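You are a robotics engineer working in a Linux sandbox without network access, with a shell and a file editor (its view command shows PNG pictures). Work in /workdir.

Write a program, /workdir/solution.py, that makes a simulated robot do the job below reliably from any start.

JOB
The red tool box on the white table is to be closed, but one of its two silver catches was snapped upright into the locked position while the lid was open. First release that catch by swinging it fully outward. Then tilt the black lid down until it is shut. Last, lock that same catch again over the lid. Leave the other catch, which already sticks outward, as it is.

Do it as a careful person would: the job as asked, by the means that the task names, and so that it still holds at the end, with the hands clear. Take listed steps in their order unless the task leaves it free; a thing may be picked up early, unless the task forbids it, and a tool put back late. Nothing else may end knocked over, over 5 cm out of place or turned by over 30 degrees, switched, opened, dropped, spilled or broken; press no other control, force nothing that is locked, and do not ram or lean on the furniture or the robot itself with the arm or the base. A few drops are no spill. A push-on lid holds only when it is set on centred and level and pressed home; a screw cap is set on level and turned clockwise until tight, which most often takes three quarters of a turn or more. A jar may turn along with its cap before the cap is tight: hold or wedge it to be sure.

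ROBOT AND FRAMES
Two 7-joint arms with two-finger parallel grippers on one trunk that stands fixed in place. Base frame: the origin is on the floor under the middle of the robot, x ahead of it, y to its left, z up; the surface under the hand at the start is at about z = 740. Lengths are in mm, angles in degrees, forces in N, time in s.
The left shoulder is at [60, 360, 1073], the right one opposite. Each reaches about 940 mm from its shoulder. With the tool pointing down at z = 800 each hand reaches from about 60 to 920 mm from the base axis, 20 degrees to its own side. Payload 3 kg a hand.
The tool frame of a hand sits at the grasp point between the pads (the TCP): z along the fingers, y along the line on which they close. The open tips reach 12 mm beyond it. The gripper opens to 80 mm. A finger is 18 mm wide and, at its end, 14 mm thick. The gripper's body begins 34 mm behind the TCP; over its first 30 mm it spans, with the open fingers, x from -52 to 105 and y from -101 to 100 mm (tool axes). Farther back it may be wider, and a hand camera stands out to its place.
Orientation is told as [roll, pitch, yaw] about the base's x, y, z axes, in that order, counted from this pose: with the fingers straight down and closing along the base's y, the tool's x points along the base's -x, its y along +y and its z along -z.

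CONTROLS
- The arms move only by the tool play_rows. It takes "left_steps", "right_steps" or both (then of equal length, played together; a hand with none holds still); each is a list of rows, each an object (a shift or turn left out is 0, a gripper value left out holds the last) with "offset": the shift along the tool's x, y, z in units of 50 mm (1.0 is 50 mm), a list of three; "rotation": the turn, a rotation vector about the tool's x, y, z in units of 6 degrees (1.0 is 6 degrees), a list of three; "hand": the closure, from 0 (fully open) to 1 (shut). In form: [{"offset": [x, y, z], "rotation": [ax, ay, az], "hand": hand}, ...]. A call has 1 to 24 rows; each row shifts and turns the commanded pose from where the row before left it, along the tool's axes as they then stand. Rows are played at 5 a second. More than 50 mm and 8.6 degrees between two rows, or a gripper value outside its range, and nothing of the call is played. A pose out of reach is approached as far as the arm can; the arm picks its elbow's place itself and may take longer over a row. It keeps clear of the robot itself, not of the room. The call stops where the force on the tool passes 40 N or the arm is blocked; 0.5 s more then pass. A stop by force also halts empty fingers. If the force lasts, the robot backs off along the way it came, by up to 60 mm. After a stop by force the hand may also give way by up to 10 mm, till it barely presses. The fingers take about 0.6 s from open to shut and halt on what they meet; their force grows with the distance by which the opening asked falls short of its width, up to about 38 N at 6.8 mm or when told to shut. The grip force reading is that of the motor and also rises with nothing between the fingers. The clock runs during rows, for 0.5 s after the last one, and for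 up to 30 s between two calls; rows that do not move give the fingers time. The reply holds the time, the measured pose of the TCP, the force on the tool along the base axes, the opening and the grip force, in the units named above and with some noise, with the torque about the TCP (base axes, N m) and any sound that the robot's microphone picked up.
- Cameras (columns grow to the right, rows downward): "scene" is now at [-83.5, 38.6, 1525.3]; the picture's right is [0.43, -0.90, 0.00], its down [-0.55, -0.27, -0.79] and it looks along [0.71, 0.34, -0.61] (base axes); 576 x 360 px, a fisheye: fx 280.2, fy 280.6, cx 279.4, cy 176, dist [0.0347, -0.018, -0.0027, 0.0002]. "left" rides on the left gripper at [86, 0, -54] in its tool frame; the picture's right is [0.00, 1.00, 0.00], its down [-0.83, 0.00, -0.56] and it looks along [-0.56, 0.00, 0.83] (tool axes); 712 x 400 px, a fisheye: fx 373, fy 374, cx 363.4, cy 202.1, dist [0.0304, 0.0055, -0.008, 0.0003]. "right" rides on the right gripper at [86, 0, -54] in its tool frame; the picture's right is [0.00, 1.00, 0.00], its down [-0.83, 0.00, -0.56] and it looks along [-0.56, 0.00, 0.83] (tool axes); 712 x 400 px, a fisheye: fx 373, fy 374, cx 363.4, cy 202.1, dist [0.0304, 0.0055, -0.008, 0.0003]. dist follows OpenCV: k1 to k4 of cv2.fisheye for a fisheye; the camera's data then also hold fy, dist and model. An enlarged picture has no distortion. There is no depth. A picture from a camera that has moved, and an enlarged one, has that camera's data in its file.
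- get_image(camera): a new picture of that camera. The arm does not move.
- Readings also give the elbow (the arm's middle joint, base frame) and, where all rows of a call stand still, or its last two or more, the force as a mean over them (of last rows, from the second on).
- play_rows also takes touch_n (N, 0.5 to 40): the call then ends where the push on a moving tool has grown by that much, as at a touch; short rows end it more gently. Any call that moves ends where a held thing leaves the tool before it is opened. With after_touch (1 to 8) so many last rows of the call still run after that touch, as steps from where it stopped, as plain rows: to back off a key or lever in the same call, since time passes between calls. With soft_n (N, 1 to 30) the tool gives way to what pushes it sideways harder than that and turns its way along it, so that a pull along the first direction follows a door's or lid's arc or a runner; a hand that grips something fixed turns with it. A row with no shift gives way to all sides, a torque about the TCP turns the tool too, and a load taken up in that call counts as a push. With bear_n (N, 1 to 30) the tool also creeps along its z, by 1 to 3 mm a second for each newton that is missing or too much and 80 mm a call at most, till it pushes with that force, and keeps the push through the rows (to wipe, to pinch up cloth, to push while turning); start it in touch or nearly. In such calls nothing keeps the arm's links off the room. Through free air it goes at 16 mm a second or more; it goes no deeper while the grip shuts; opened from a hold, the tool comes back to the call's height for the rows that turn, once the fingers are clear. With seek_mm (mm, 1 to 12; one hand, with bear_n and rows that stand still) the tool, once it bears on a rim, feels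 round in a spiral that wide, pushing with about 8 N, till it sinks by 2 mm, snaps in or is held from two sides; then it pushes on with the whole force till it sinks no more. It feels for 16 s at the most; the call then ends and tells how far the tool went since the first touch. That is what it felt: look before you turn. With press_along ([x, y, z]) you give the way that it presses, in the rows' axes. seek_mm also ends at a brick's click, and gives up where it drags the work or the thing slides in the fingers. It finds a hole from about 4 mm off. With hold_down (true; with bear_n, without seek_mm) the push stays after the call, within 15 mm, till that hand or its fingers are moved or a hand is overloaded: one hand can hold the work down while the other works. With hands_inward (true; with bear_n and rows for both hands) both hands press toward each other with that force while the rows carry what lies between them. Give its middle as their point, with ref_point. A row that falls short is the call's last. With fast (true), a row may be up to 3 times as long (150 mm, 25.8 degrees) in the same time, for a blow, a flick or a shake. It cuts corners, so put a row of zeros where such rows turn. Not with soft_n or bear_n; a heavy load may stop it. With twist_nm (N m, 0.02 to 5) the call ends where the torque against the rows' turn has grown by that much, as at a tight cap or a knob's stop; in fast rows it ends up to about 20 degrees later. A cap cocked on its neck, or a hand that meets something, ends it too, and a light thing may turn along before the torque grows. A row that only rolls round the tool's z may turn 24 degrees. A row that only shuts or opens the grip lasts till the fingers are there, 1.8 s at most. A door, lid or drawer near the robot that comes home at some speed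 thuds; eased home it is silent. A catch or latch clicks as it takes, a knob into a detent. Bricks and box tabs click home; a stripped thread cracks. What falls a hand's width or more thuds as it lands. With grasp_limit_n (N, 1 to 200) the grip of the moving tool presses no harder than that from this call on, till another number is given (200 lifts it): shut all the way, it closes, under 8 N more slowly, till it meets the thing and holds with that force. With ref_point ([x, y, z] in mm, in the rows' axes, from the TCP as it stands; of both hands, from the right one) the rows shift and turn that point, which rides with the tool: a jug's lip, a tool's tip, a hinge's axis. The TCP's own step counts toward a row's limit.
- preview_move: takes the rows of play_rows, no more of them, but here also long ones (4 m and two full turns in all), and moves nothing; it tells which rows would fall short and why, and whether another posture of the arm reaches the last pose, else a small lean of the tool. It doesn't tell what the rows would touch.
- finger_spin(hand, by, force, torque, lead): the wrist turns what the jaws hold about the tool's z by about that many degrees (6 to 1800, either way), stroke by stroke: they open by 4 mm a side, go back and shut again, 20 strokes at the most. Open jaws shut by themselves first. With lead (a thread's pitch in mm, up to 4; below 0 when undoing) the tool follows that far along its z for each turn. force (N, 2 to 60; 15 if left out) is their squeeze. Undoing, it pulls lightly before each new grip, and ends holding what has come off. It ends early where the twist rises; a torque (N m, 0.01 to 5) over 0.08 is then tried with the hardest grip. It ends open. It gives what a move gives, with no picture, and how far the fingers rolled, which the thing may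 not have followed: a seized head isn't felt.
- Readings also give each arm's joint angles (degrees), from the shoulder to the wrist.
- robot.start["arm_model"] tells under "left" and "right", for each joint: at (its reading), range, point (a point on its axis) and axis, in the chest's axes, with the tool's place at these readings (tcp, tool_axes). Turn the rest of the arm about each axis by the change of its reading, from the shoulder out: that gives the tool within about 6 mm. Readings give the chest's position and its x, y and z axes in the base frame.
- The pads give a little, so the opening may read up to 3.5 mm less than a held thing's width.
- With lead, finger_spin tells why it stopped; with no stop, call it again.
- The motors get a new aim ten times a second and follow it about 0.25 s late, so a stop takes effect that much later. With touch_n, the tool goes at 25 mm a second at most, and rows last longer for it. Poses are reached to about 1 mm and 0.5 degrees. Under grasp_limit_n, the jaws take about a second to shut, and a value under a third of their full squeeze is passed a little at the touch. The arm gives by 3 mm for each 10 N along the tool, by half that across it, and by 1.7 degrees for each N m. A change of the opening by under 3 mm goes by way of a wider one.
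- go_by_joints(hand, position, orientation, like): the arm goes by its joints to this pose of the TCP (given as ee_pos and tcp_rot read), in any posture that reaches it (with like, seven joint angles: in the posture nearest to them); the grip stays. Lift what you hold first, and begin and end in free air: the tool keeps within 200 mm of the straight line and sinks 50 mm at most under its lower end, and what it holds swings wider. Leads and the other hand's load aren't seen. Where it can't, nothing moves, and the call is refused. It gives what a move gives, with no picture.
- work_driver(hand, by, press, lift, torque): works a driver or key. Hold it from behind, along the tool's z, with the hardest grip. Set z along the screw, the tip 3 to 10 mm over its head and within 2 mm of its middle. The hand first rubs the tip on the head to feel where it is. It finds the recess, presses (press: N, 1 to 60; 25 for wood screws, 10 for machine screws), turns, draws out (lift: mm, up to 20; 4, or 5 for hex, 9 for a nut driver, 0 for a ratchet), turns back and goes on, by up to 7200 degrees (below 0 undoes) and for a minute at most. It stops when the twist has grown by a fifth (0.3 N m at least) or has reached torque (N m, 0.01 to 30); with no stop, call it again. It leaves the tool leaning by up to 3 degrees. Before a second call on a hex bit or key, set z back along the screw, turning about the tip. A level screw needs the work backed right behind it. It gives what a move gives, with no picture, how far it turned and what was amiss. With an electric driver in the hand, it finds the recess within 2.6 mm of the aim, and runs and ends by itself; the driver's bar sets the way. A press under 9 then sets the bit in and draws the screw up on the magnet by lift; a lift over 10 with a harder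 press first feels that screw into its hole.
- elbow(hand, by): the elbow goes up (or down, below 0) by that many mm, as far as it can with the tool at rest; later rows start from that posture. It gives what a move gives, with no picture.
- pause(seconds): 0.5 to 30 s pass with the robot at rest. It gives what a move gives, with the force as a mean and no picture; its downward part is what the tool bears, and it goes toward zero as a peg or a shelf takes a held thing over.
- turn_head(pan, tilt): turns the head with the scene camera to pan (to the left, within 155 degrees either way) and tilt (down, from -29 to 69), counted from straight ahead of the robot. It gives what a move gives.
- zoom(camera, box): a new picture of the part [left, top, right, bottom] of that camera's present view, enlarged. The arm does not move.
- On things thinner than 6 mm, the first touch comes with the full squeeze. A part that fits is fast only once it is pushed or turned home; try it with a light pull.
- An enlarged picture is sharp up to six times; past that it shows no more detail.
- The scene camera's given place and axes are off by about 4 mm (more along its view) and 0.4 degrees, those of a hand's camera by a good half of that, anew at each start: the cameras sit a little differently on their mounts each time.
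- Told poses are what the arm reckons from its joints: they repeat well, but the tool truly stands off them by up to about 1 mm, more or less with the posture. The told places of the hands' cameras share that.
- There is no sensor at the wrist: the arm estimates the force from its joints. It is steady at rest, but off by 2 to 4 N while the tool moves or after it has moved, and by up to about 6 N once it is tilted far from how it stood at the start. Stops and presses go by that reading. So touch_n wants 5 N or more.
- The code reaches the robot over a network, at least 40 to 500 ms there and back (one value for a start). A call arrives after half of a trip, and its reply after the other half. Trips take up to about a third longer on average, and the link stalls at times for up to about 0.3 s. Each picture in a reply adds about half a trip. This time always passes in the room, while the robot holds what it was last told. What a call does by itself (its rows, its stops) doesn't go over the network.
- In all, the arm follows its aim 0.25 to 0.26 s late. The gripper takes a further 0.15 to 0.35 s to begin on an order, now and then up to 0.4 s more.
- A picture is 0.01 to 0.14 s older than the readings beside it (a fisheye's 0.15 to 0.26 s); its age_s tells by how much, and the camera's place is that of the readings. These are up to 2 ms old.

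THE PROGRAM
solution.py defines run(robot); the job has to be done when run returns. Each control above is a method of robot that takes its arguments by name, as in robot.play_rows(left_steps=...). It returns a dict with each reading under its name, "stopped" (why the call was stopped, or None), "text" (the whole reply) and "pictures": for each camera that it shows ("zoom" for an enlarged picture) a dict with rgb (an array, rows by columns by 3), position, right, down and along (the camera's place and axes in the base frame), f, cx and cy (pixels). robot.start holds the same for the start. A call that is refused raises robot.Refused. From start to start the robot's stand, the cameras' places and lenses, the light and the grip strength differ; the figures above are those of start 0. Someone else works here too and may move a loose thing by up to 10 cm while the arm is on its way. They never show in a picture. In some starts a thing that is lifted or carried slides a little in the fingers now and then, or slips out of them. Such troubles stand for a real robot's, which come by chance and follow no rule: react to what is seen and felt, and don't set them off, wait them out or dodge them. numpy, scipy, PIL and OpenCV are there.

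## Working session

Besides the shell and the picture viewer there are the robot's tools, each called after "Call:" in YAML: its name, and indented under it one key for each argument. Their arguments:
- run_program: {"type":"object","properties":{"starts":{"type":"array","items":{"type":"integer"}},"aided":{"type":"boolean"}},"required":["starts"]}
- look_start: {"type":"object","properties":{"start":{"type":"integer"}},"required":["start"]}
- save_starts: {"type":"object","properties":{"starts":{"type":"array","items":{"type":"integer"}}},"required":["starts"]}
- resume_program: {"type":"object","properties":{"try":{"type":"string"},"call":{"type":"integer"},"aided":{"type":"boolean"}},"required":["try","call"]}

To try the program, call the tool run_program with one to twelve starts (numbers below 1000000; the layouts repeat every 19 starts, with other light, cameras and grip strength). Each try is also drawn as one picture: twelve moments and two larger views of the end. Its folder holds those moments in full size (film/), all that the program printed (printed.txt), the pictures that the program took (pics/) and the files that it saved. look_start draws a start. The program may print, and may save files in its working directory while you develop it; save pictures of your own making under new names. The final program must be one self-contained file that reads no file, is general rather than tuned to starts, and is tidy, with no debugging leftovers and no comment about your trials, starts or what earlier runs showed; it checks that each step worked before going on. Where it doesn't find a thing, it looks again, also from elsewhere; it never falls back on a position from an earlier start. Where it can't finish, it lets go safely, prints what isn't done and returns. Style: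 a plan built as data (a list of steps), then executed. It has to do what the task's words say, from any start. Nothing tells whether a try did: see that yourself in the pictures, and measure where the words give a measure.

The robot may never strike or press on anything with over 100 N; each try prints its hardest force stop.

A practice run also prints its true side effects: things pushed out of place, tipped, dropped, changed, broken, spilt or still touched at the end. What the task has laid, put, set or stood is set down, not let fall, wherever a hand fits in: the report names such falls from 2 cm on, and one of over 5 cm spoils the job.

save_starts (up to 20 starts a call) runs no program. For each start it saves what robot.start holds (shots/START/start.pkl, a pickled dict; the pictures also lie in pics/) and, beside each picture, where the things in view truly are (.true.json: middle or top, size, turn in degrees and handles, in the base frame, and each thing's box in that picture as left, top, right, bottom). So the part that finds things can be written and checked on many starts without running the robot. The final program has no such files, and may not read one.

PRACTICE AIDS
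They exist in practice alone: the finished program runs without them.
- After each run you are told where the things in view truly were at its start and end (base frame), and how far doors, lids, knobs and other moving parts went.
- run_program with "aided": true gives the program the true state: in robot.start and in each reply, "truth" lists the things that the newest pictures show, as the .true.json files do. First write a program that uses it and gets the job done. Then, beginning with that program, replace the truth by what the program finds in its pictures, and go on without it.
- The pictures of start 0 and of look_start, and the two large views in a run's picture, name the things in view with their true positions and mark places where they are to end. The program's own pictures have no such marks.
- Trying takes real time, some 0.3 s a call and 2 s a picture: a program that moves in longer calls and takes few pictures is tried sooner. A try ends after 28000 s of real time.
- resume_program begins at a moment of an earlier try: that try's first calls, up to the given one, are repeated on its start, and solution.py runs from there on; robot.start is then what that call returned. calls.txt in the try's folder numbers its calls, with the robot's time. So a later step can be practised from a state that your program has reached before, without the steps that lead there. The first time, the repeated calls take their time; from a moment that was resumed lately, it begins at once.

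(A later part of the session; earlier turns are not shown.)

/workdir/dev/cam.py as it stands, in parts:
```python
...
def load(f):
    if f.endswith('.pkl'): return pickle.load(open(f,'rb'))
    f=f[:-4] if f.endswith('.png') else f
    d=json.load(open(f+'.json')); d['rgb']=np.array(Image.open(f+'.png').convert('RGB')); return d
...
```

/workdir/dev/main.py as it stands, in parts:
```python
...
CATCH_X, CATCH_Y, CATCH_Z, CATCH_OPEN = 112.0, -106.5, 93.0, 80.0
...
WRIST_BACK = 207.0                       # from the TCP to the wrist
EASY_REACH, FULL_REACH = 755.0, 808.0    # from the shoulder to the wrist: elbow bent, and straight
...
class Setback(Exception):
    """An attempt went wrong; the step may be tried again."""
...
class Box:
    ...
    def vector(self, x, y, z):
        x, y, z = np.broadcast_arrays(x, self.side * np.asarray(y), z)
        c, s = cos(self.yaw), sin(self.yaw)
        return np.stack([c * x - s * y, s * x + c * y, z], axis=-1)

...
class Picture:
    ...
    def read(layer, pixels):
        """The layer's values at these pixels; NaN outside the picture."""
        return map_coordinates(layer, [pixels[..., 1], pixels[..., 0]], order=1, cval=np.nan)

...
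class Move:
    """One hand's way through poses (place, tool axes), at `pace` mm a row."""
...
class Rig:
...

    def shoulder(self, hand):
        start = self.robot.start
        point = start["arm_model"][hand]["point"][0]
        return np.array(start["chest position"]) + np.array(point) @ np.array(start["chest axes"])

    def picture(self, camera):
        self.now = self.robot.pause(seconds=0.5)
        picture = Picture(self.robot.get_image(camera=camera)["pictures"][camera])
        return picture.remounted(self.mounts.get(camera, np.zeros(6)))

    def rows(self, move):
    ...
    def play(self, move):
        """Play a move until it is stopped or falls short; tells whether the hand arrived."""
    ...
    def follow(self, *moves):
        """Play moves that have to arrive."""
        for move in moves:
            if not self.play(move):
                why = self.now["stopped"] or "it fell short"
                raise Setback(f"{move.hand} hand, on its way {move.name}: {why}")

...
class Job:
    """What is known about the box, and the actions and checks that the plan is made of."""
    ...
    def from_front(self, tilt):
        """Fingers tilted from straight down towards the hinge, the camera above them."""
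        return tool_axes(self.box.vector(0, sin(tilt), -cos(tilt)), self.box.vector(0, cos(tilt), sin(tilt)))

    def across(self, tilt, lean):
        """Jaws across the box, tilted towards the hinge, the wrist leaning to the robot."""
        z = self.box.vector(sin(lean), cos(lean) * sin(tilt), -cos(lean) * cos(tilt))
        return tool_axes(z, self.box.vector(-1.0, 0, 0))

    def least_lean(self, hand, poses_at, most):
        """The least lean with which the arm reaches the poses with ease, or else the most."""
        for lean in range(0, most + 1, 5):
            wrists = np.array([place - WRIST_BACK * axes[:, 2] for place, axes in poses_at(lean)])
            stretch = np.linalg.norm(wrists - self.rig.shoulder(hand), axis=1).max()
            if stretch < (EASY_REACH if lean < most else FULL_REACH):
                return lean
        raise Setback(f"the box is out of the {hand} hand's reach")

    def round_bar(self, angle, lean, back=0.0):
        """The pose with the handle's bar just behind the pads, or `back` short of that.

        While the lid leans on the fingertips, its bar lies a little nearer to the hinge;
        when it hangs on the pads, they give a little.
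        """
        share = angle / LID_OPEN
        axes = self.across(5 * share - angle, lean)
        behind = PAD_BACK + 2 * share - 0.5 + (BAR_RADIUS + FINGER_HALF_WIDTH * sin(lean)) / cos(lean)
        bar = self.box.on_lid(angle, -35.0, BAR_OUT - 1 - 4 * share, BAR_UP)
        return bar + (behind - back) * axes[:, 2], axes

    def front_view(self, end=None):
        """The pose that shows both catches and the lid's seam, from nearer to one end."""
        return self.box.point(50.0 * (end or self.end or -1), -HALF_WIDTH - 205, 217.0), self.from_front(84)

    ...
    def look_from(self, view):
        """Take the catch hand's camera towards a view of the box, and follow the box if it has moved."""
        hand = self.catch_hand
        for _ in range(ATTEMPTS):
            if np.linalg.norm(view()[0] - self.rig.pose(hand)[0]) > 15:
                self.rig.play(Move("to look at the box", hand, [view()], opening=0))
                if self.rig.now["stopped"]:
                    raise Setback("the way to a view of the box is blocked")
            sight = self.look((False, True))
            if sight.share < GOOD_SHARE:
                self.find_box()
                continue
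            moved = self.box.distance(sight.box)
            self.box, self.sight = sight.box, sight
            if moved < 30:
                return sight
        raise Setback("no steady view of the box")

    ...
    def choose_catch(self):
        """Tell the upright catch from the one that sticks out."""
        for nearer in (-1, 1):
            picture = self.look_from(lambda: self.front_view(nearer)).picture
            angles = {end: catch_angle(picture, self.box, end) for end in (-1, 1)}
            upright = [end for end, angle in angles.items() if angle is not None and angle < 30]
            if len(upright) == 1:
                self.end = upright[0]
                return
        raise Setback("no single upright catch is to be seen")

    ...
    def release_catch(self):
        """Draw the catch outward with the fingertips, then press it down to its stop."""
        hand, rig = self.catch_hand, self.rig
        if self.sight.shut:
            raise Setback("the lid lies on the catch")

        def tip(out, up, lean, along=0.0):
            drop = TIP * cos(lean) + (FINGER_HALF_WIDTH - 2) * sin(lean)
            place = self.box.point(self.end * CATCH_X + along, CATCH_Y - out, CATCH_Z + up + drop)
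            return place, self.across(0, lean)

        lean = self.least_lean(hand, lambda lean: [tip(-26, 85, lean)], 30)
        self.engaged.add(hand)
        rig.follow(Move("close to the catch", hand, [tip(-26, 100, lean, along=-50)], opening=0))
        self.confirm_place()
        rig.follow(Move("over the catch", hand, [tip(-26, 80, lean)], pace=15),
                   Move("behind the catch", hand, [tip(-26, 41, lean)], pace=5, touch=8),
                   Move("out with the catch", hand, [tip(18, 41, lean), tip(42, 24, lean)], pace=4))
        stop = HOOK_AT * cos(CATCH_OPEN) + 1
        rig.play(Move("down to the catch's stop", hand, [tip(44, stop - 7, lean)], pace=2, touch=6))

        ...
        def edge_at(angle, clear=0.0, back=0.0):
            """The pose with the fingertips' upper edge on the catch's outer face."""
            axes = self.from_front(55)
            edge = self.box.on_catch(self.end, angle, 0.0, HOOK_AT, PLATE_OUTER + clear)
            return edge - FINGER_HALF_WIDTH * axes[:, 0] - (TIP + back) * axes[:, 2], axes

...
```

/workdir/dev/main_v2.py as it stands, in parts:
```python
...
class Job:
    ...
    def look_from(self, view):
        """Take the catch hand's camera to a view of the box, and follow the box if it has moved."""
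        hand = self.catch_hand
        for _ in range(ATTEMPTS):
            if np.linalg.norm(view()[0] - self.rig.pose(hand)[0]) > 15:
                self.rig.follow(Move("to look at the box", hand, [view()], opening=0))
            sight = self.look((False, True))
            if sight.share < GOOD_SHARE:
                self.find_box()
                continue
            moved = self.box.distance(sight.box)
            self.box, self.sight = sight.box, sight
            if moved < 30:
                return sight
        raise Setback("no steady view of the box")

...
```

```bash
cd /workdir && grep -v "picture" runs/017_start0/log.txt | grep -v "fit .* 0\.[0-3][0-9]*$" | cut -c1-260; echo; grep -v "fit \|picture" runs/017_start3/log.txt | sed -n '/past the bar/,/before the catch/p' | cut -c1-230
```

```text
        fit [ -78.    0. 1519.] open [813.1  43.7 736.5] 0.38 0.97
        fit [ 451.  180. 1327.] open [797.2  49.1 739.3] -0.26 0.77
        fit [ 465. -212. 1274.] open [802.6  51.5 742.1] -0.22 0.86
 10.4 dev                    [563.5, 11.9, 985.7] F [-1.1, 1.1, 1.3] w 0.0   [0.0, 105.0, 80.0] ([800.0, 47.0, 801.0], 0.0, 0)
 21.3 dev                    [629.6, 12.9, 798.0] F [-0.5, 0.1, 1.5] w 0.0   [0.0, 105.0, '-'] ([904.0, 67.0, 801.0], 6.0, 0)
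 26.0 dev                    [549.2, -211.8, 1218.9] F [0.9, -0.5, 0.5] w 0.0   [0.0, 105.0, '-'] ([894.0, 175.0, 864.0], 'pivot')
pushed 1601
        fit [ -78.    0. 1519.] open [913.3  63.2 741.6] 5.58 1.0
        fit [ 451.  180. 1327.] open [900.8  68.7 740. ] 5.0 0.76
        fit [ 465. -212. 1274.] open [905.7  69.2 744.9] 5.28 0.98
 35.9 to look at the box     [702.9, -153.5, 1142.2] F [-0.7, 0.6, 1.2] w 0.0   [0.0, 105.0, '-'] ([894.0, 175.0, 864.0], 'pivot')
        fit [ 618. -161. 1197.] open [905.4  70.3 743.3] 5.29 0.97
        fit [ 618. -161. 1197.] shut [904.9  70.4 744.3] 5.25 0.54
 39.6 to look at the box     [758.2, -122.6, 1134.6] F [0.9, -0.6, -0.1] w 0.0 STOP SHORT time_s: 39.6 | left_ee_pos: [536.7, 180.4, 1272.8] | left_tcp_rot: [0.0, 0.0, 0.0] | left_wrist_force: [-0.2, 0.0, 0.2] | left_moment: [-0.05, -0.18, 0.07] | left_grip_wi
        fit [ 690. -102. 1207.] open [912.   71.6 739.6] 5.27 0.74
 42.4 to look at the box     [758.5, -124.6, 1132.6] F [-0.9, -0.1, -0.6] w 0.0 STOP SHORT time_s: 42.4 | left_ee_pos: [536.6, 180.2, 1272.8] | left_tcp_rot: [0.0, 0.0, 0.0] | left_wrist_force: [-0.8, 1.1, -0.5] | left_moment: [-0.18, -0.29, 0.04] | left_grip_
        fit [ 692. -104. 1206.] open [914.8  72.4 738.4] 5.34 0.85
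        mount [-34.43  11.84   1.4   -0.59  -2.32   4.23] 0.38
 46.2 to look at the box     [704.3, -143.1, 1138.7] F [1.5, 0.5, 1.6] w 0.0   [0.0, 105.0, '-'] ([894.0, 175.0, 864.0], 'pivot')
        fit [ 620. -151. 1194.] open [905.6  70.7 742.6] 5.33 0.86
        fit [ 620. -151. 1194.] shut [906.6  73.1 735.1] 5.42 0.46
 50.0 to look at the box     [758.4, -116.5, 1132.5] F [-0.3, -0.6, 0.2] w 0.0 STOP SHORT time_s: 50.0 | left_ee_pos: [536.5, 180.2, 1272.8] | left_tcp_rot: [0.0, 0.0, 0.0] | left_wrist_force: [-0.9, 0.2, 0.8] | left_moment: [0.04, -0.18, 0.02] | left_grip_wid
        fit [ 690.  -95. 1206.] open [908.5  70.6 741.8] 5.29 0.86
 52.7 to look at the box     [758.4, -117.8, 1131.7] F [0.7, 0.2, 0.9] w 0.0 STOP SHORT time_s: 52.7 | left_ee_pos: [536.3, 180.4, 1272.9] | left_tcp_rot: [0.0, 0.0, 0.0] | left_wrist_force: [-1.4, -0.3, 1.1] | left_moment: [0.05, -0.21, 0.05] | left_grip_widt
        fit [ 691.  -97. 1204.] open [914.8  72.2 738.2] 5.36 0.84
        mount [-11.09   3.94   3.39  -0.49  -0.6    0.75] 0.3
 55.4 to look at the box     [760.7, -121.1, 1126.6] F [-0.5, 0.1, 0.1] w 0.0 STOP SHORT time_s: 55.4 | left_ee_pos: [536.5, 180.5, 1272.8] | left_tcp_rot: [0.0, 0.0, 0.0] | left_wrist_force: [-1.5, -0.9, 0.2] | left_moment: [0.09, -0.3, 0.06] | left_grip_widt
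        fit [ 694. -113. 1197.] open [909.6  67.4 735.4] 6.25 0.84
        catch -1 2.5
        catch 1 None
 58.1 to look at the box     [762.5, -124.8, 1122.2] F [1.0, -0.3, 0.8] w 0.0 STOP SHORT time_s: 58.1 | left_ee_pos: [536.5, 180.3, 1272.8] | left_tcp_rot: [0.0, 0.0, 0.0] | left_wrist_force: [-0.3, 0.1, -0.3] | left_moment: [-0.01, -0.16, 0.13] | left_grip_wi
        fit [ 698. -116. 1195.] open [908.8  67.2 736. ] 6.2 0.81
        catch -1 2.0
spoilt release_catch
 62.3 close to the catch     [746.2, -23.6, 943.1] F [-0.8, -0.5, 0.8] w 0.0   [0.0, 105.0, 80.0] ([904.0, 67.0, 801.0], 6.0, 0)
        fit [655. -47. 967.] open [907.7  64.3 739.7] 6.12 0.68
 65.6 away from the box      [722.9, -27.6, 1008.4] F [0.2, 0.1, 0.7] w 0.0   [0.0, 105.0, 80.0] ([904.0, 67.0, 801.0], 6.0, 0)
 68.5 to look at the box     [806.8, -132.0, 979.6] F [0.0, 1.0, 0.9] w 0.0 STOP SHORT time_s: 68.5 | left_ee_pos: [536.6, 180.2, 1272.8] | left_tcp_rot: [0.0, 0.0, 0.0] | left_wrist_force: [-0.4, 0.3, -0.7] | left_moment: [-0.16, -0.23, 0.11] | left_grip_widt
        fit [ 750. -144. 1059.] open [903.3  65.  738.9] 6.08 0.97
        fit [ 750. -144. 1059.] shut [903.1  65.  738.9] 6.08 0.57
        catch -1 -2.0
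 72.8 close to the catch     [750.7, -32.1, 946.0] F [-0.5, -0.7, 1.1] w 0.0   [0.0, 105.0, 80.0] ([904.0, 67.0, 801.0], 6.0, 0)
        fit [659. -54. 970.] open [907.2  64.1 739.6] 6.11 0.71
 76.2 over the catch         [800.8, -28.2, 926.4] F [-1.2, 1.0, 0.6] w 0.0   [0.0, 105.0, 80.0] ([904.0, 67.0, 801.0], 6.0, 0)
 78.5 behind the catch       [800.7, -26.3, 885.9] F [-1.2, 1.2, 0.6] w 0.0   [0.0, 105.0, 80.0] ([904.0, 67.0, 801.0], 6.0, 0)
 83.4 out with the catch     [807.5, -94.6, 869.0] F [-1.1, -0.2, 2.1] w 0.0   [64.0, 105.0, 80.0] ([904.0, 67.0, 801.0], 6.0, 0)
 86.2 down to the catch's st [808.4, -95.4, 856.1] F [-0.5, -0.4, 2.9] w 0.0 STOP stopped in row 10 (right hand): the force on the tool changed by as much as was asked; the commanded pose now lies on the row's line, as far along as the tool got  [80.0, 105.0, 
 87.8 away from the box      [784.8, -98.5, 920.6] F [-0.1, 0.2, 0.8] w 0.0   [80.0, 105.0, 80.0] ([904.0, 67.0, 801.0], 6.0, 0)
 90.4 to look at the box     [827.1, -162.0, 936.8] F [0.7, 0.8, 0.0] w 0.0 STOP SHORT time_s: 90.4 | left_ee_pos: [536.6, 180.3, 1272.6] | left_tcp_rot: [0.0, 0.0, 0.0] | left_wrist_force: [-1.5, 1.0, 0.4] | left_moment: [-0.31, -0.24, -0.03] | left_grip_widt
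        fit [ 761. -170. 1009.] open [903.3  63.2 738.9] 6.28 0.91
        catch -1 55.0
 94.9 close to the catch     [750.8, -34.5, 945.3] F [-1.3, -0.3, 0.7] w 0.0   [80.0, 105.0, 80.0] ([904.0, 67.0, 801.0], 6.0, 0)
        fit [659. -57. 969.] open [907.4  64.1 739.7] 6.08 0.73
 98.1 over the catch         [800.4, -29.3, 926.0] F [-1.1, 0.9, 0.6] w 0.0   [80.0, 105.0, 80.0] ([904.0, 67.0, 801.0], 6.0, 0)
100.5 behind the catch       [801.7, -29.7, 885.9] F [-0.6, 0.2, 1.6] w 0.0   [80.0, 105.0, 80.0] ([904.0, 67.0, 801.0], 6.0, 0)
105.1 out with the catch     [807.7, -95.9, 869.2] F [-1.1, 0.3, 0.2] w 0.0   [80.0, 105.0, 80.0] ([904.0, 67.0, 801.0], 6.0, 0)
107.9 down to the catch's st [808.5, -96.9, 856.2] F [-1.1, 0.4, 1.5] w 0.0 STOP stopped in row 11 (right hand): the force on the tool changed by as much as was asked; the commanded pose now lies on the row's line, as far along as the tool got  [80.0, 105.0, 8
109.5 away from the box      [784.3, -100.4, 921.1] F [-0.5, 0.3, 0.8] w 0.0   [80.0, 105.0, 80.0] ([904.0, 67.0, 801.0], 6.0, 0)
112.0 to look at the box     [827.2, -164.0, 935.5] F [-0.2, 0.6, 0.4] w 0.0 STOP SHORT time_s: 112.0 | left_ee_pos: [536.6, 180.1, 1272.8] | left_tcp_rot: [0.0, 0.0, 0.0] | left_wrist_force: [-1.0, -0.4, 0.8] | left_moment: [0.02, -0.17, 0.09] | left_grip_wid
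        fit [ 762. -172. 1008.] open [903.6  63.3 738.9] 6.27 0.88
        catch -1 55.5
117.2 close to the catch     [751.9, -34.7, 946.3] F [-0.6, 1.0, 0.8] w 0.0   [80.0, 105.0, 80.0] ([904.0, 67.0, 801.0], 6.0, 0)
        fit [661. -56. 971.] open [907.5  64.3 739.8] 6.1 0.74
120.5 over the catch         [801.0, -29.4, 926.1] F [-0.9, 0.9, 0.9] w 0.0   [80.0, 105.0, 80.0] ([904.0, 67.0, 801.0], 6.0, 0)
122.8 behind the catch       [801.0, -28.7, 885.5] F [-0.9, 0.0, 1.3] w 0.0   [80.0, 105.0, 80.0] ([904.0, 67.0, 801.0], 6.0, 0)
128.4 out with the catch     [807.9, -95.9, 870.8] F [-1.1, 0.4, 1.1] w 0.0   [80.0, 105.0, 80.0] ([904.0, 67.0, 801.0], 6.0, 0)
131.2 down to the catch's st [808.9, -97.5, 855.9] F [-1.1, -0.1, 2.1] w 0.0 STOP stopped in row 10 (right hand): the force on the tool changed by as much as was asked; the commanded pose now lies on the row's line, as far along as the tool got  [80.0, 105.0, 
132.7 away from the box      [784.7, -100.6, 921.7] F [-0.8, -0.6, 0.9] w 0.0   [80.0, 105.0, 80.0] ([904.0, 67.0, 801.0], 6.0, 0)
135.3 to look at the box     [827.9, -162.4, 936.5] F [-0.4, 0.7, 1.1] w 0.0 STOP SHORT time_s: 135.3 | left_ee_pos: [536.5, 180.3, 1272.6] | left_tcp_rot: [0.0, 0.0, 0.0] | left_wrist_force: [-0.4, 0.8, 0.6] | left_moment: [-0.14, -0.07, 0.0] | left_grip_widt
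        fit [ 761. -171. 1008.] open [903.5  63.4 738.8] 6.29 0.89
        catch -1 55.0

138.3 past the bar           [834.8, 151.9, 942.4] F [-0.7, -1.1, -2.9] w 36.4   [80.0, 105.0, '-'] ([864.0, 53.0, 864.0], 'pivot')
140.8 against the lid        [837.2, 138.7, 954.1] F [0.9, 3.1, -4.1] w 36.4   [80.0, 98.3, '-'] ([864.0, 53.0, 864.0], 'pivot')
143.0 grip 6.0 [837.2, 139.1, 954.3] F [-0.1, 2.8, -1.5] w 6.8 0.3  [80.0, 101.6, '-'] ([864.0, 48.0, 864.0], 'pivot')
154.8 down with the lid      [834.2, -41.4, 949.7] F [-1.4, 0.2, -5.2] w 6.8   [80.0, 8.0, 80.0] ([863.0, -61.0, 801.0], 0.0, 0)
163.0 home with the lid      [833.8, -53.4, 936.9] F [2.1, 1.3, -6.7] w 6.8  heard: thud [80.0, 0.5, 80.0] ([863.0, -62.0, 801.0], 0.0, 0)
164.8 onto the lid           [833.7, -53.3, 936.2] F [1.3, 0.6, -4.2] w 6.8 STOP stopped in row 5 (left hand): the force on the tool changed by as much as was asked; the commanded pose now lies on the row's line, as far along as t
167.1 grip 36.0 [834.0, -52.3, 936.1] F [-0.4, 0.6, -1.5] w 36.0 0.1  [80.0, -0.0, 80.0] ([863.0, -62.0, 801.0], 0.0, 0)
172.3 away from the box      [625.6, 48.6, 1207.4] F [0.7, 1.0, -2.1] w 36.0   [80.0, -0.0, 80.0] ([863.0, -62.0, 801.0], 0.0, 0)
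        lid 0.0
        lid 0.0
        catch -1 79.5
spoilt lock_catch
178.3 before the catch       [742.0, -328.3, 896.0] F [1.0, 2.0, -1.3] w 0.0   [80.0, -0.0, 80.0] ([863.0, -62.0, 801.0], 0.0, 0)
```

```bash
cd /workdir && python3 - <<'E'
s=open('dev/main.py').read()
def rep(a,b):
    global s
    assert s.count(a)==1,(a,s.count(a))
    s=s.replace(a,b)
rep('''    def shoulder(self, hand):
        start = self.robot.start
        point = start["arm_model"][hand]["point"][0]
        return np.array(start["chest position"]) + np.array(point) @ np.array(start["chest axes"])
''','''    def shoulder(self, hand):
        start = self.robot.start
        point = start["arm_model"][hand]["point"][0]
        return np.array(start["chest position"]) + np.array(point) @ np.array(start["chest axes"])

    def stretch(self, hand, pose):
        """How far the wrist is from the shoulder in that pose."""
        place, axes = pose
        return np.linalg.norm(place - WRIST_BACK * axes[:, 2] - self.shoulder(hand))
''')
rep('''            wrists = np.array([place - WRIST_BACK * axes[:, 2] for place, axes in poses_at(lean)])
            stretch = np.linalg.norm(wrists - self.rig.shoulder(hand), axis=1).max()
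''','''            stretch = max(self.rig.stretch(hand, pose) for pose in poses_at(lean))
''')
rep('''    def round_bar(self, angle''','''    def drawn_in(self, place, axes):
        """A view, slid along the box towards the robot until the catch hand reaches it with ease."""
        for shift in range(0, 200, 10):
            pose = place + self.box.vector(-shift, 0, 0), axes
            if self.rig.stretch(self.catch_hand, pose) < EASY_REACH:
                return pose
        raise Setback(f"the box is out of the {self.catch_hand} hand's reach")

    def round_bar(self, angle''')
rep('''            if np.linalg.norm(view()[0] - self.rig.pose(hand)[0]) > 15:
                self.rig.play(Move("to look at the box", hand, [view()], opening=0))
                if self.rig.now["stopped"]:
                    raise Setback("the way to a view of the box is blocked")
''','''            pose = self.drawn_in(*view())
            if np.linalg.norm(pose[0] - self.rig.pose(hand)[0]) > 15:
                self.rig.follow(Move("to look at the box", hand, [pose], opening=0))
''')
rep("camera towards a view of the box","camera to a view of the box")
rep('''        self.engaged.add(hand)
        view = edge_at(CATCH_OPEN, 14, back=140)[0], self.from_front(75)
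''','''        view = self.drawn_in(edge_at(CATCH_OPEN, 14, back=140)[0], self.from_front(75))
        self.engaged.add(hand)
''')
open('dev/main.py','w').write(s)
E
awk 'length>112' dev/main.py; cat dev/main.py dev/log.py dev/push.py > solution.py; python3 -c "import solution"; cat > dev/t13.py <<'E'
import sys,pickle,numpy as np
sys.path.insert(0,'dev')
import main as m
st=pickle.load(open('shots/0/start.pkl','rb'))
class R: start=st
job=m.Job(R)
for o in [(800,48,0),(750,-2,0),(700,-52,0),(750,-52,0),(904,66,6)]:
    job.box=b=m.Box(np.array([*o[:2],740.]),o[2],1)
    vs=[(b.point(-230.,-195.,400.),job.across(0,0)),(b.point(-50.,-130.,380.),job.from_front(40)),job.front_view(-1),job.front_view(1)]
    print(o,[(round(job.rig.stretch('right',v)),round(np.linalg.norm(job.drawn_in(*v)[0]-v[0]))) for v in vs])
E
python3 dev/t13.py
```

```text
(800, 48, 0) [(617, 0), (734, 0), (704, 0), (802, 50)]
(750, -2, 0) [(560, 0), (679, 0), (665, 0), (762, 10)]
(700, -52, 0) [(506, 0), (626, 0), (632, 0), (726, 0)]
(750, -52, 0) [(547, 0), (674, 0), (679, 0), (774, 20)]Traceback (most recent call last):
  File "/workdir/dev/t13.py", line 10, in <module>
    print(o,[(round(job.rig.stretch('right',v)),round(np.linalg.norm(job.drawn_in(*v)[0]-v[0]))) for v in vs])
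                                                                     ~~~~~~~~~~~~^^^^
  File "/workdir/dev/main.py", line 465, in drawn_in
    raise Setback(f"the box is out of the {self.catch_hand} hand's reach")
main.Setback: the box is out of the right hand's reach
```

Call:
run_program:
  starts: [0]
  aided: true

```text
start 0: the program ran to its end; ended at 57 s after 36 calls; force stops 0; side effects: tool box was pushed out of place; picture: runs/018_start0/film.png
truly, at the start (base frame, mm): left tool box catch middle [688.0, -68.0, 865.0], turned to 0.0 degrees (shut 0.0, open 80.0); tool box lid middle [800.0, 225.0, 959.0], turned to 105.0 degrees (shut 0.0, open 105.0); game clock rocker middle [555.0, -337.0, 800.0], turned to -5.0 degrees (shut -5.0, open 5.0)
truly, at the end (base frame, mm): left tool box catch middle [802.0, -59.0, 865.0], turned to 0.0 degrees (shut 0.0, open 80.0); tool box lid middle [886.0, 244.0, 959.0], turned to 105.0 degrees (shut 0.0, open 105.0); elbow plus button middle [818.0, -244.0, 768.0], slid to -0.0 (shut 0.0, open 2.0); shoulder plus button middle [820.0, -276.0, 768.0], slid to -0.0 (shut 0.0, open 2.0); up button middle [816.0, -212.0, 768.0], slid to -0.0 (shut 0.0, open 2.0); elbow minus button middle [845.0, -243.0, 768.0], slid to -0.0 (shut 0.0, open 2.0); shoulder minus button middle [847.0, -275.0, 768.0], slid to -0.0 (shut 0.0, open 2.0); down button middle [843.0, -211.0, 768.0], slid to -0.0 (shut 0.0, open 2.0); save button middle [814.0, -176.0, 768.0], slid to -0.0 (shut 0.0, open 2.0); button pad middle [795.0, -226.0, 753.0], turned 93.0 degrees; home button middle [877.0, -257.0, 768.0], slid to -0.0 (shut 0.0, open 2.0); go button middle [841.0, -175.0, 768.0], slid to -0.0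 (shut 0.0, open 2.0); game clock power switch middle [627.0, -282.0, 762.0], slid to 12.0 (shut 0.0, open 12.0); game clock time button middle [621.0, -340.0, 760.0], slid to -0.0 (shut 0.0, open 2.0); game clock reset button middle [617.0, -371.0, 760.0], slid to -0.0 (shut 0.0, open 2.0); game clock rocker middle [555.0, -337.0, 800.0], turned to -5.0 degrees (shut -5.0, open 5.0)
truly, parts that move: left tool box catch turns from 0 (shut) to 80 (open) degrees: 0 at the start, 0 to 0 on the way, 0 at the end; tool box lid turns from 0 (shut) to 105 (open) degrees: 105 at the start, 105 to 105 on the way, 105 at the end; game clock rocker turns from -5 (shut) to 5 (open) degrees: -5 at the start, -5 to -5 on the way, -5 at the end; game clock power switch slides from 0 (shut) to 12 (open) mm: 12 at the start, 12 to 12 on the way, 12 at the end; save button slides from 0 (shut) to 2 (open) mm: -0 at the start, -0 to -0 on the way, -0 at the end; right tool box catch turns from 0 (shut) to 80 (open) degrees: 80 at the start, 80 to 80 on the way, 80 at the end; go button slides from 0 (shut) to 2 (open) mm: -0 at the start, -0 to -0 on the way, -0 at the end; up button slides from 0 (shut) to 2 (open) mm: -0 at the start, -0 to -0 on the way, -0 at the end
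Done: find the tool box
Done: calibrate the hand's camera on it
pick out the upright catch: the box is out of the right hand's reach
pick out the upright catch: the box is out of the right hand's reach
pick out the upright catch: the box is out of the right hand's reach
pick out the upright catch: the box is out of the right hand's reach
Not done: pick out the upright catch; swing that catch fully outward; tilt the lid down until it is shut; lock that catch over the lid; take the hands clear
```

```bash
cd /workdir && grep -v "fit .* 0\.[0-3][0-9]*$" runs/018_start0/log.txt | sed -n '/pushed/,$p' | cut -c1-200 | head -40; ls runs/018_start0/pics | tail -8
```

```text
pushed 1601
        picture 4 scene
        picture 5 left
        picture 6 right
        fit [ -78.    0. 1519.] open [912.   62.5 741.7] 5.37 1.0
        fit [ 451.  180. 1327.] open [899.   68.3 740.2] 5.0 0.77
        fit [ 464. -211. 1274.] open [903.7  69.  745.1] 5.2 0.98
 37.3 to look at the box     [701.0, -154.2, 1142.2] F [0.0, -0.6, 0.3] w 0.0   [0.0, 105.0, '-'] ([892.0, 174.0, 864.0], 'pivot')
        picture 7 right
        fit [ 617. -162. 1198.] open [904.   69.9 743.2] 5.28 0.97
        fit [ 617. -162. 1198.] shut [904.1  70.8 741. ] 5.24 0.54
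 43.3 to look at the box     [757.2, -72.5, 1124.5] F [-0.5, 2.0, 0.9] w 0.0   [0.0, 105.0, 80.0] ([902.0, 66.0, 801.0], 5.0, 0)
        picture 8 right
        fit [ 755.  -43. 1222.] open [906.7  66.7 740. ] 5.05 0.98
 47.9 to look at the box     [784.4, -254.3, 956.7] F [0.1, 3.0, -0.4] w 0.0   [0.0, 105.0, '-'] ([892.0, 174.0, 864.0], 'pivot')
        picture 9 right
        fit [ 789. -299. 1049.] open [907.5  67.  740. ] 4.99 0.97
        fit [ 789. -299. 1049.] shut [907.3  67.6 739.1] 4.95 0.56
        mount [-3.8   2.25  0.11 -0.41 -0.02  0.03] 0.37
        picture 10 right
        fit [ 785. -301. 1047.] open [903.7  66.7 741.2] 5.05 0.97
        fit [ 785. -301. 1047.] shut [903.5  67.5 739.8] 4.97 0.56
        catch -1 2.5
        catch 1 18.0
        picture 11 right
        fit [ 785. -301. 1047.] open [903.7  66.7 741.3] 5.06 0.97
        fit [ 785. -301. 1047.] shut [903.5  67.5 739.9] 4.98 0.56
        catch -1 2.5
        catch 1 18.0
        picture 12 right
        fit [ 785. -301. 1047.] open [903.9  66.7 741.2] 5.06 0.97
        fit [ 785. -301. 1047.] shut [903.6  67.5 739.8] 4.99 0.56
        catch -1 2.0
        catch 1 18.0
        picture 13 right
        fit [ 785. -301. 1047.] open [903.7  66.7 741.1] 5.05 0.97
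        fit [ 785. -301. 1047.] shut [903.5  67.5 739.8] 4.97 0.56
        catch -1 2.5
        catch 1 18.0
037_right.json
037_right.png
039_right.json
039_right.png
042_right.json
042_right.png
044_right.json
044_right.png
```

```bash
cd /workdir && python3 - <<'E'
s=open('dev/main.py').read()
def rep(a,b):
    global s
    assert s.count(a)==1,(a,s.count(a))
    s=s.replace(a,b)
rep("for shift in range(0, 200, 10):","for shift in range(0, 250, 10):")
rep("angle is not None and angle < 30]","angle is not None and angle < 12]")
open('dev/main.py','w').write(s)
E
grep -h "catch -1\|catch 1" runs/01[0-7]_*/log.txt | sort | uniq -c | sort -k3,3 -k4,4n | awk '{printf "%s:%s x%s, ", $3,$4,$1}'; cat dev/main.py dev/log.py dev/push.py > solution.py; python3 -c "import solution"
```

```text
-1:-2.0 x1, -1:1.0 x8, -1:1.5 x25, -1:2.0 x19, -1:2.5 x5, -1:55.0 x2, -1:55.5 x1, -1:79.0 x1, -1:79.5 x3, -1:80.0 x10, -1:80.5 x16, -1:81.0 x7, -1:81.5 x2, 1:None x1, 1:80.0 x6, 1:80.5 x9, 1:81.0 x2, 
```

Call:
run_program:
  starts: [0]
  aided: true

```text
start 0: the program ran to its end; ended at 189 s after 102 calls; force stops 0; side effects: tool box was pushed out of place; picture: runs/019_start0/film.png
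truly, at the start (base frame, mm): left tool box catch middle [688.0, -68.0, 865.0], turned to 0.0 degrees (shut 0.0, open 80.0); tool box lid middle [800.0, 225.0, 959.0], turned to 105.0 degrees (shut 0.0, open 105.0); game clock rocker middle [555.0, -337.0, 800.0], turned to -5.0 degrees (shut -5.0, open 5.0)
truly, at the end (base frame, mm): left tool box catch middle [807.0, -61.0, 865.0], turned to 0.1 degrees (shut 0.0, open 80.0); tool box lid middle [906.0, 64.0, 907.0], turned to -0.0 degrees (shut 0.0, open 105.0); elbow plus button middle [818.0, -244.0, 768.0], slid to -0.0 (shut 0.0, open 2.0); up button middle [816.0, -212.0, 768.0], slid to -0.0 (shut 0.0, open 2.0); button pad middle [795.0, -226.0, 753.0], turned 93.0 degrees; home button middle [877.0, -257.0, 768.0], slid to -0.0 (shut 0.0, open 2.0); go button middle [841.0, -175.0, 768.0], slid to -0.0 (shut 0.0, open 2.0); game clock rocker middle [555.0, -337.0, 800.0], turned to -5.0 degrees (shut -5.0, open 5.0); piece tray middle [870.0, -435.0, 751.0], turned 86.0 degrees; game clock middle [584.0, -341.0, 766.0], turned 82.0 degrees; right tool box catch middle [1032.0, -61.0, 829.0], turned to 80.0 degrees (shut 0.0, open 80.0); tool box middle [906.0, 64.0, 801.0], turned 6.0 degrees
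truly, parts that move: left tool box catch turns from 0 (shut) to 80 (open) degrees: 0 at the start, 0 to 80 on the way, 0.1 at the end; tool box lid turns from 0 (shut) to 105 (open) degrees: 105 at the start, -0 to 105 on the way, -0 at the end; game clock rocker turns from -5 (shut) to 5 (open) degrees: -5 at the start, -5 to -5 on the way, -5 at the end; game clock power switch slides from 0 (shut) to 12 (open) mm: 12 at the start, 12 to 12 on the way, 12 at the end; save button slides from 0 (shut) to 2 (open) mm: -0 at the start, -0 to -0 on the way, -0 at the end; right tool box catch turns from 0 (shut) to 80 (open) degrees: 80 at the start, 80 to 80 on the way, 80 at the end; go button slides from 0 (shut) to 2 (open) mm: -0 at the start, -0 to -0 on the way, -0 at the end; up button slides from 0 (shut) to 2 (open) mm: -0 at the start, -0 to -0 on the way, -0 at the end
Done: find the tool box
Done: calibrate the hand's camera on it
Done: pick out the upright catch
swing that catch fully outward: the box is no longer where it was seen
Done: swing that catch fully outward
tilt the lid down until it is shut: the box is no longer where it was seen
Done: tilt the lid down until it is shut
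lock that catch over the lid: the box is no longer where it was seen
Done: lock that catch over the lid
Done: take the hands clear
```

```bash
cd /workdir && cp dev/main.py solution.py && python3 -c "import solution" && (python3 -m pyflakes solution.py 2>/dev/null; grep -n "open(\|truth\|pickle\|debug\|start [0-9]" solution.py; wc -l solution.py; md5sum solution.py; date)
```

```text
743 solution.py
0e3c21a69be9b614486a7de370e5e06b  solution.py
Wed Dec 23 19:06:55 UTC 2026
```

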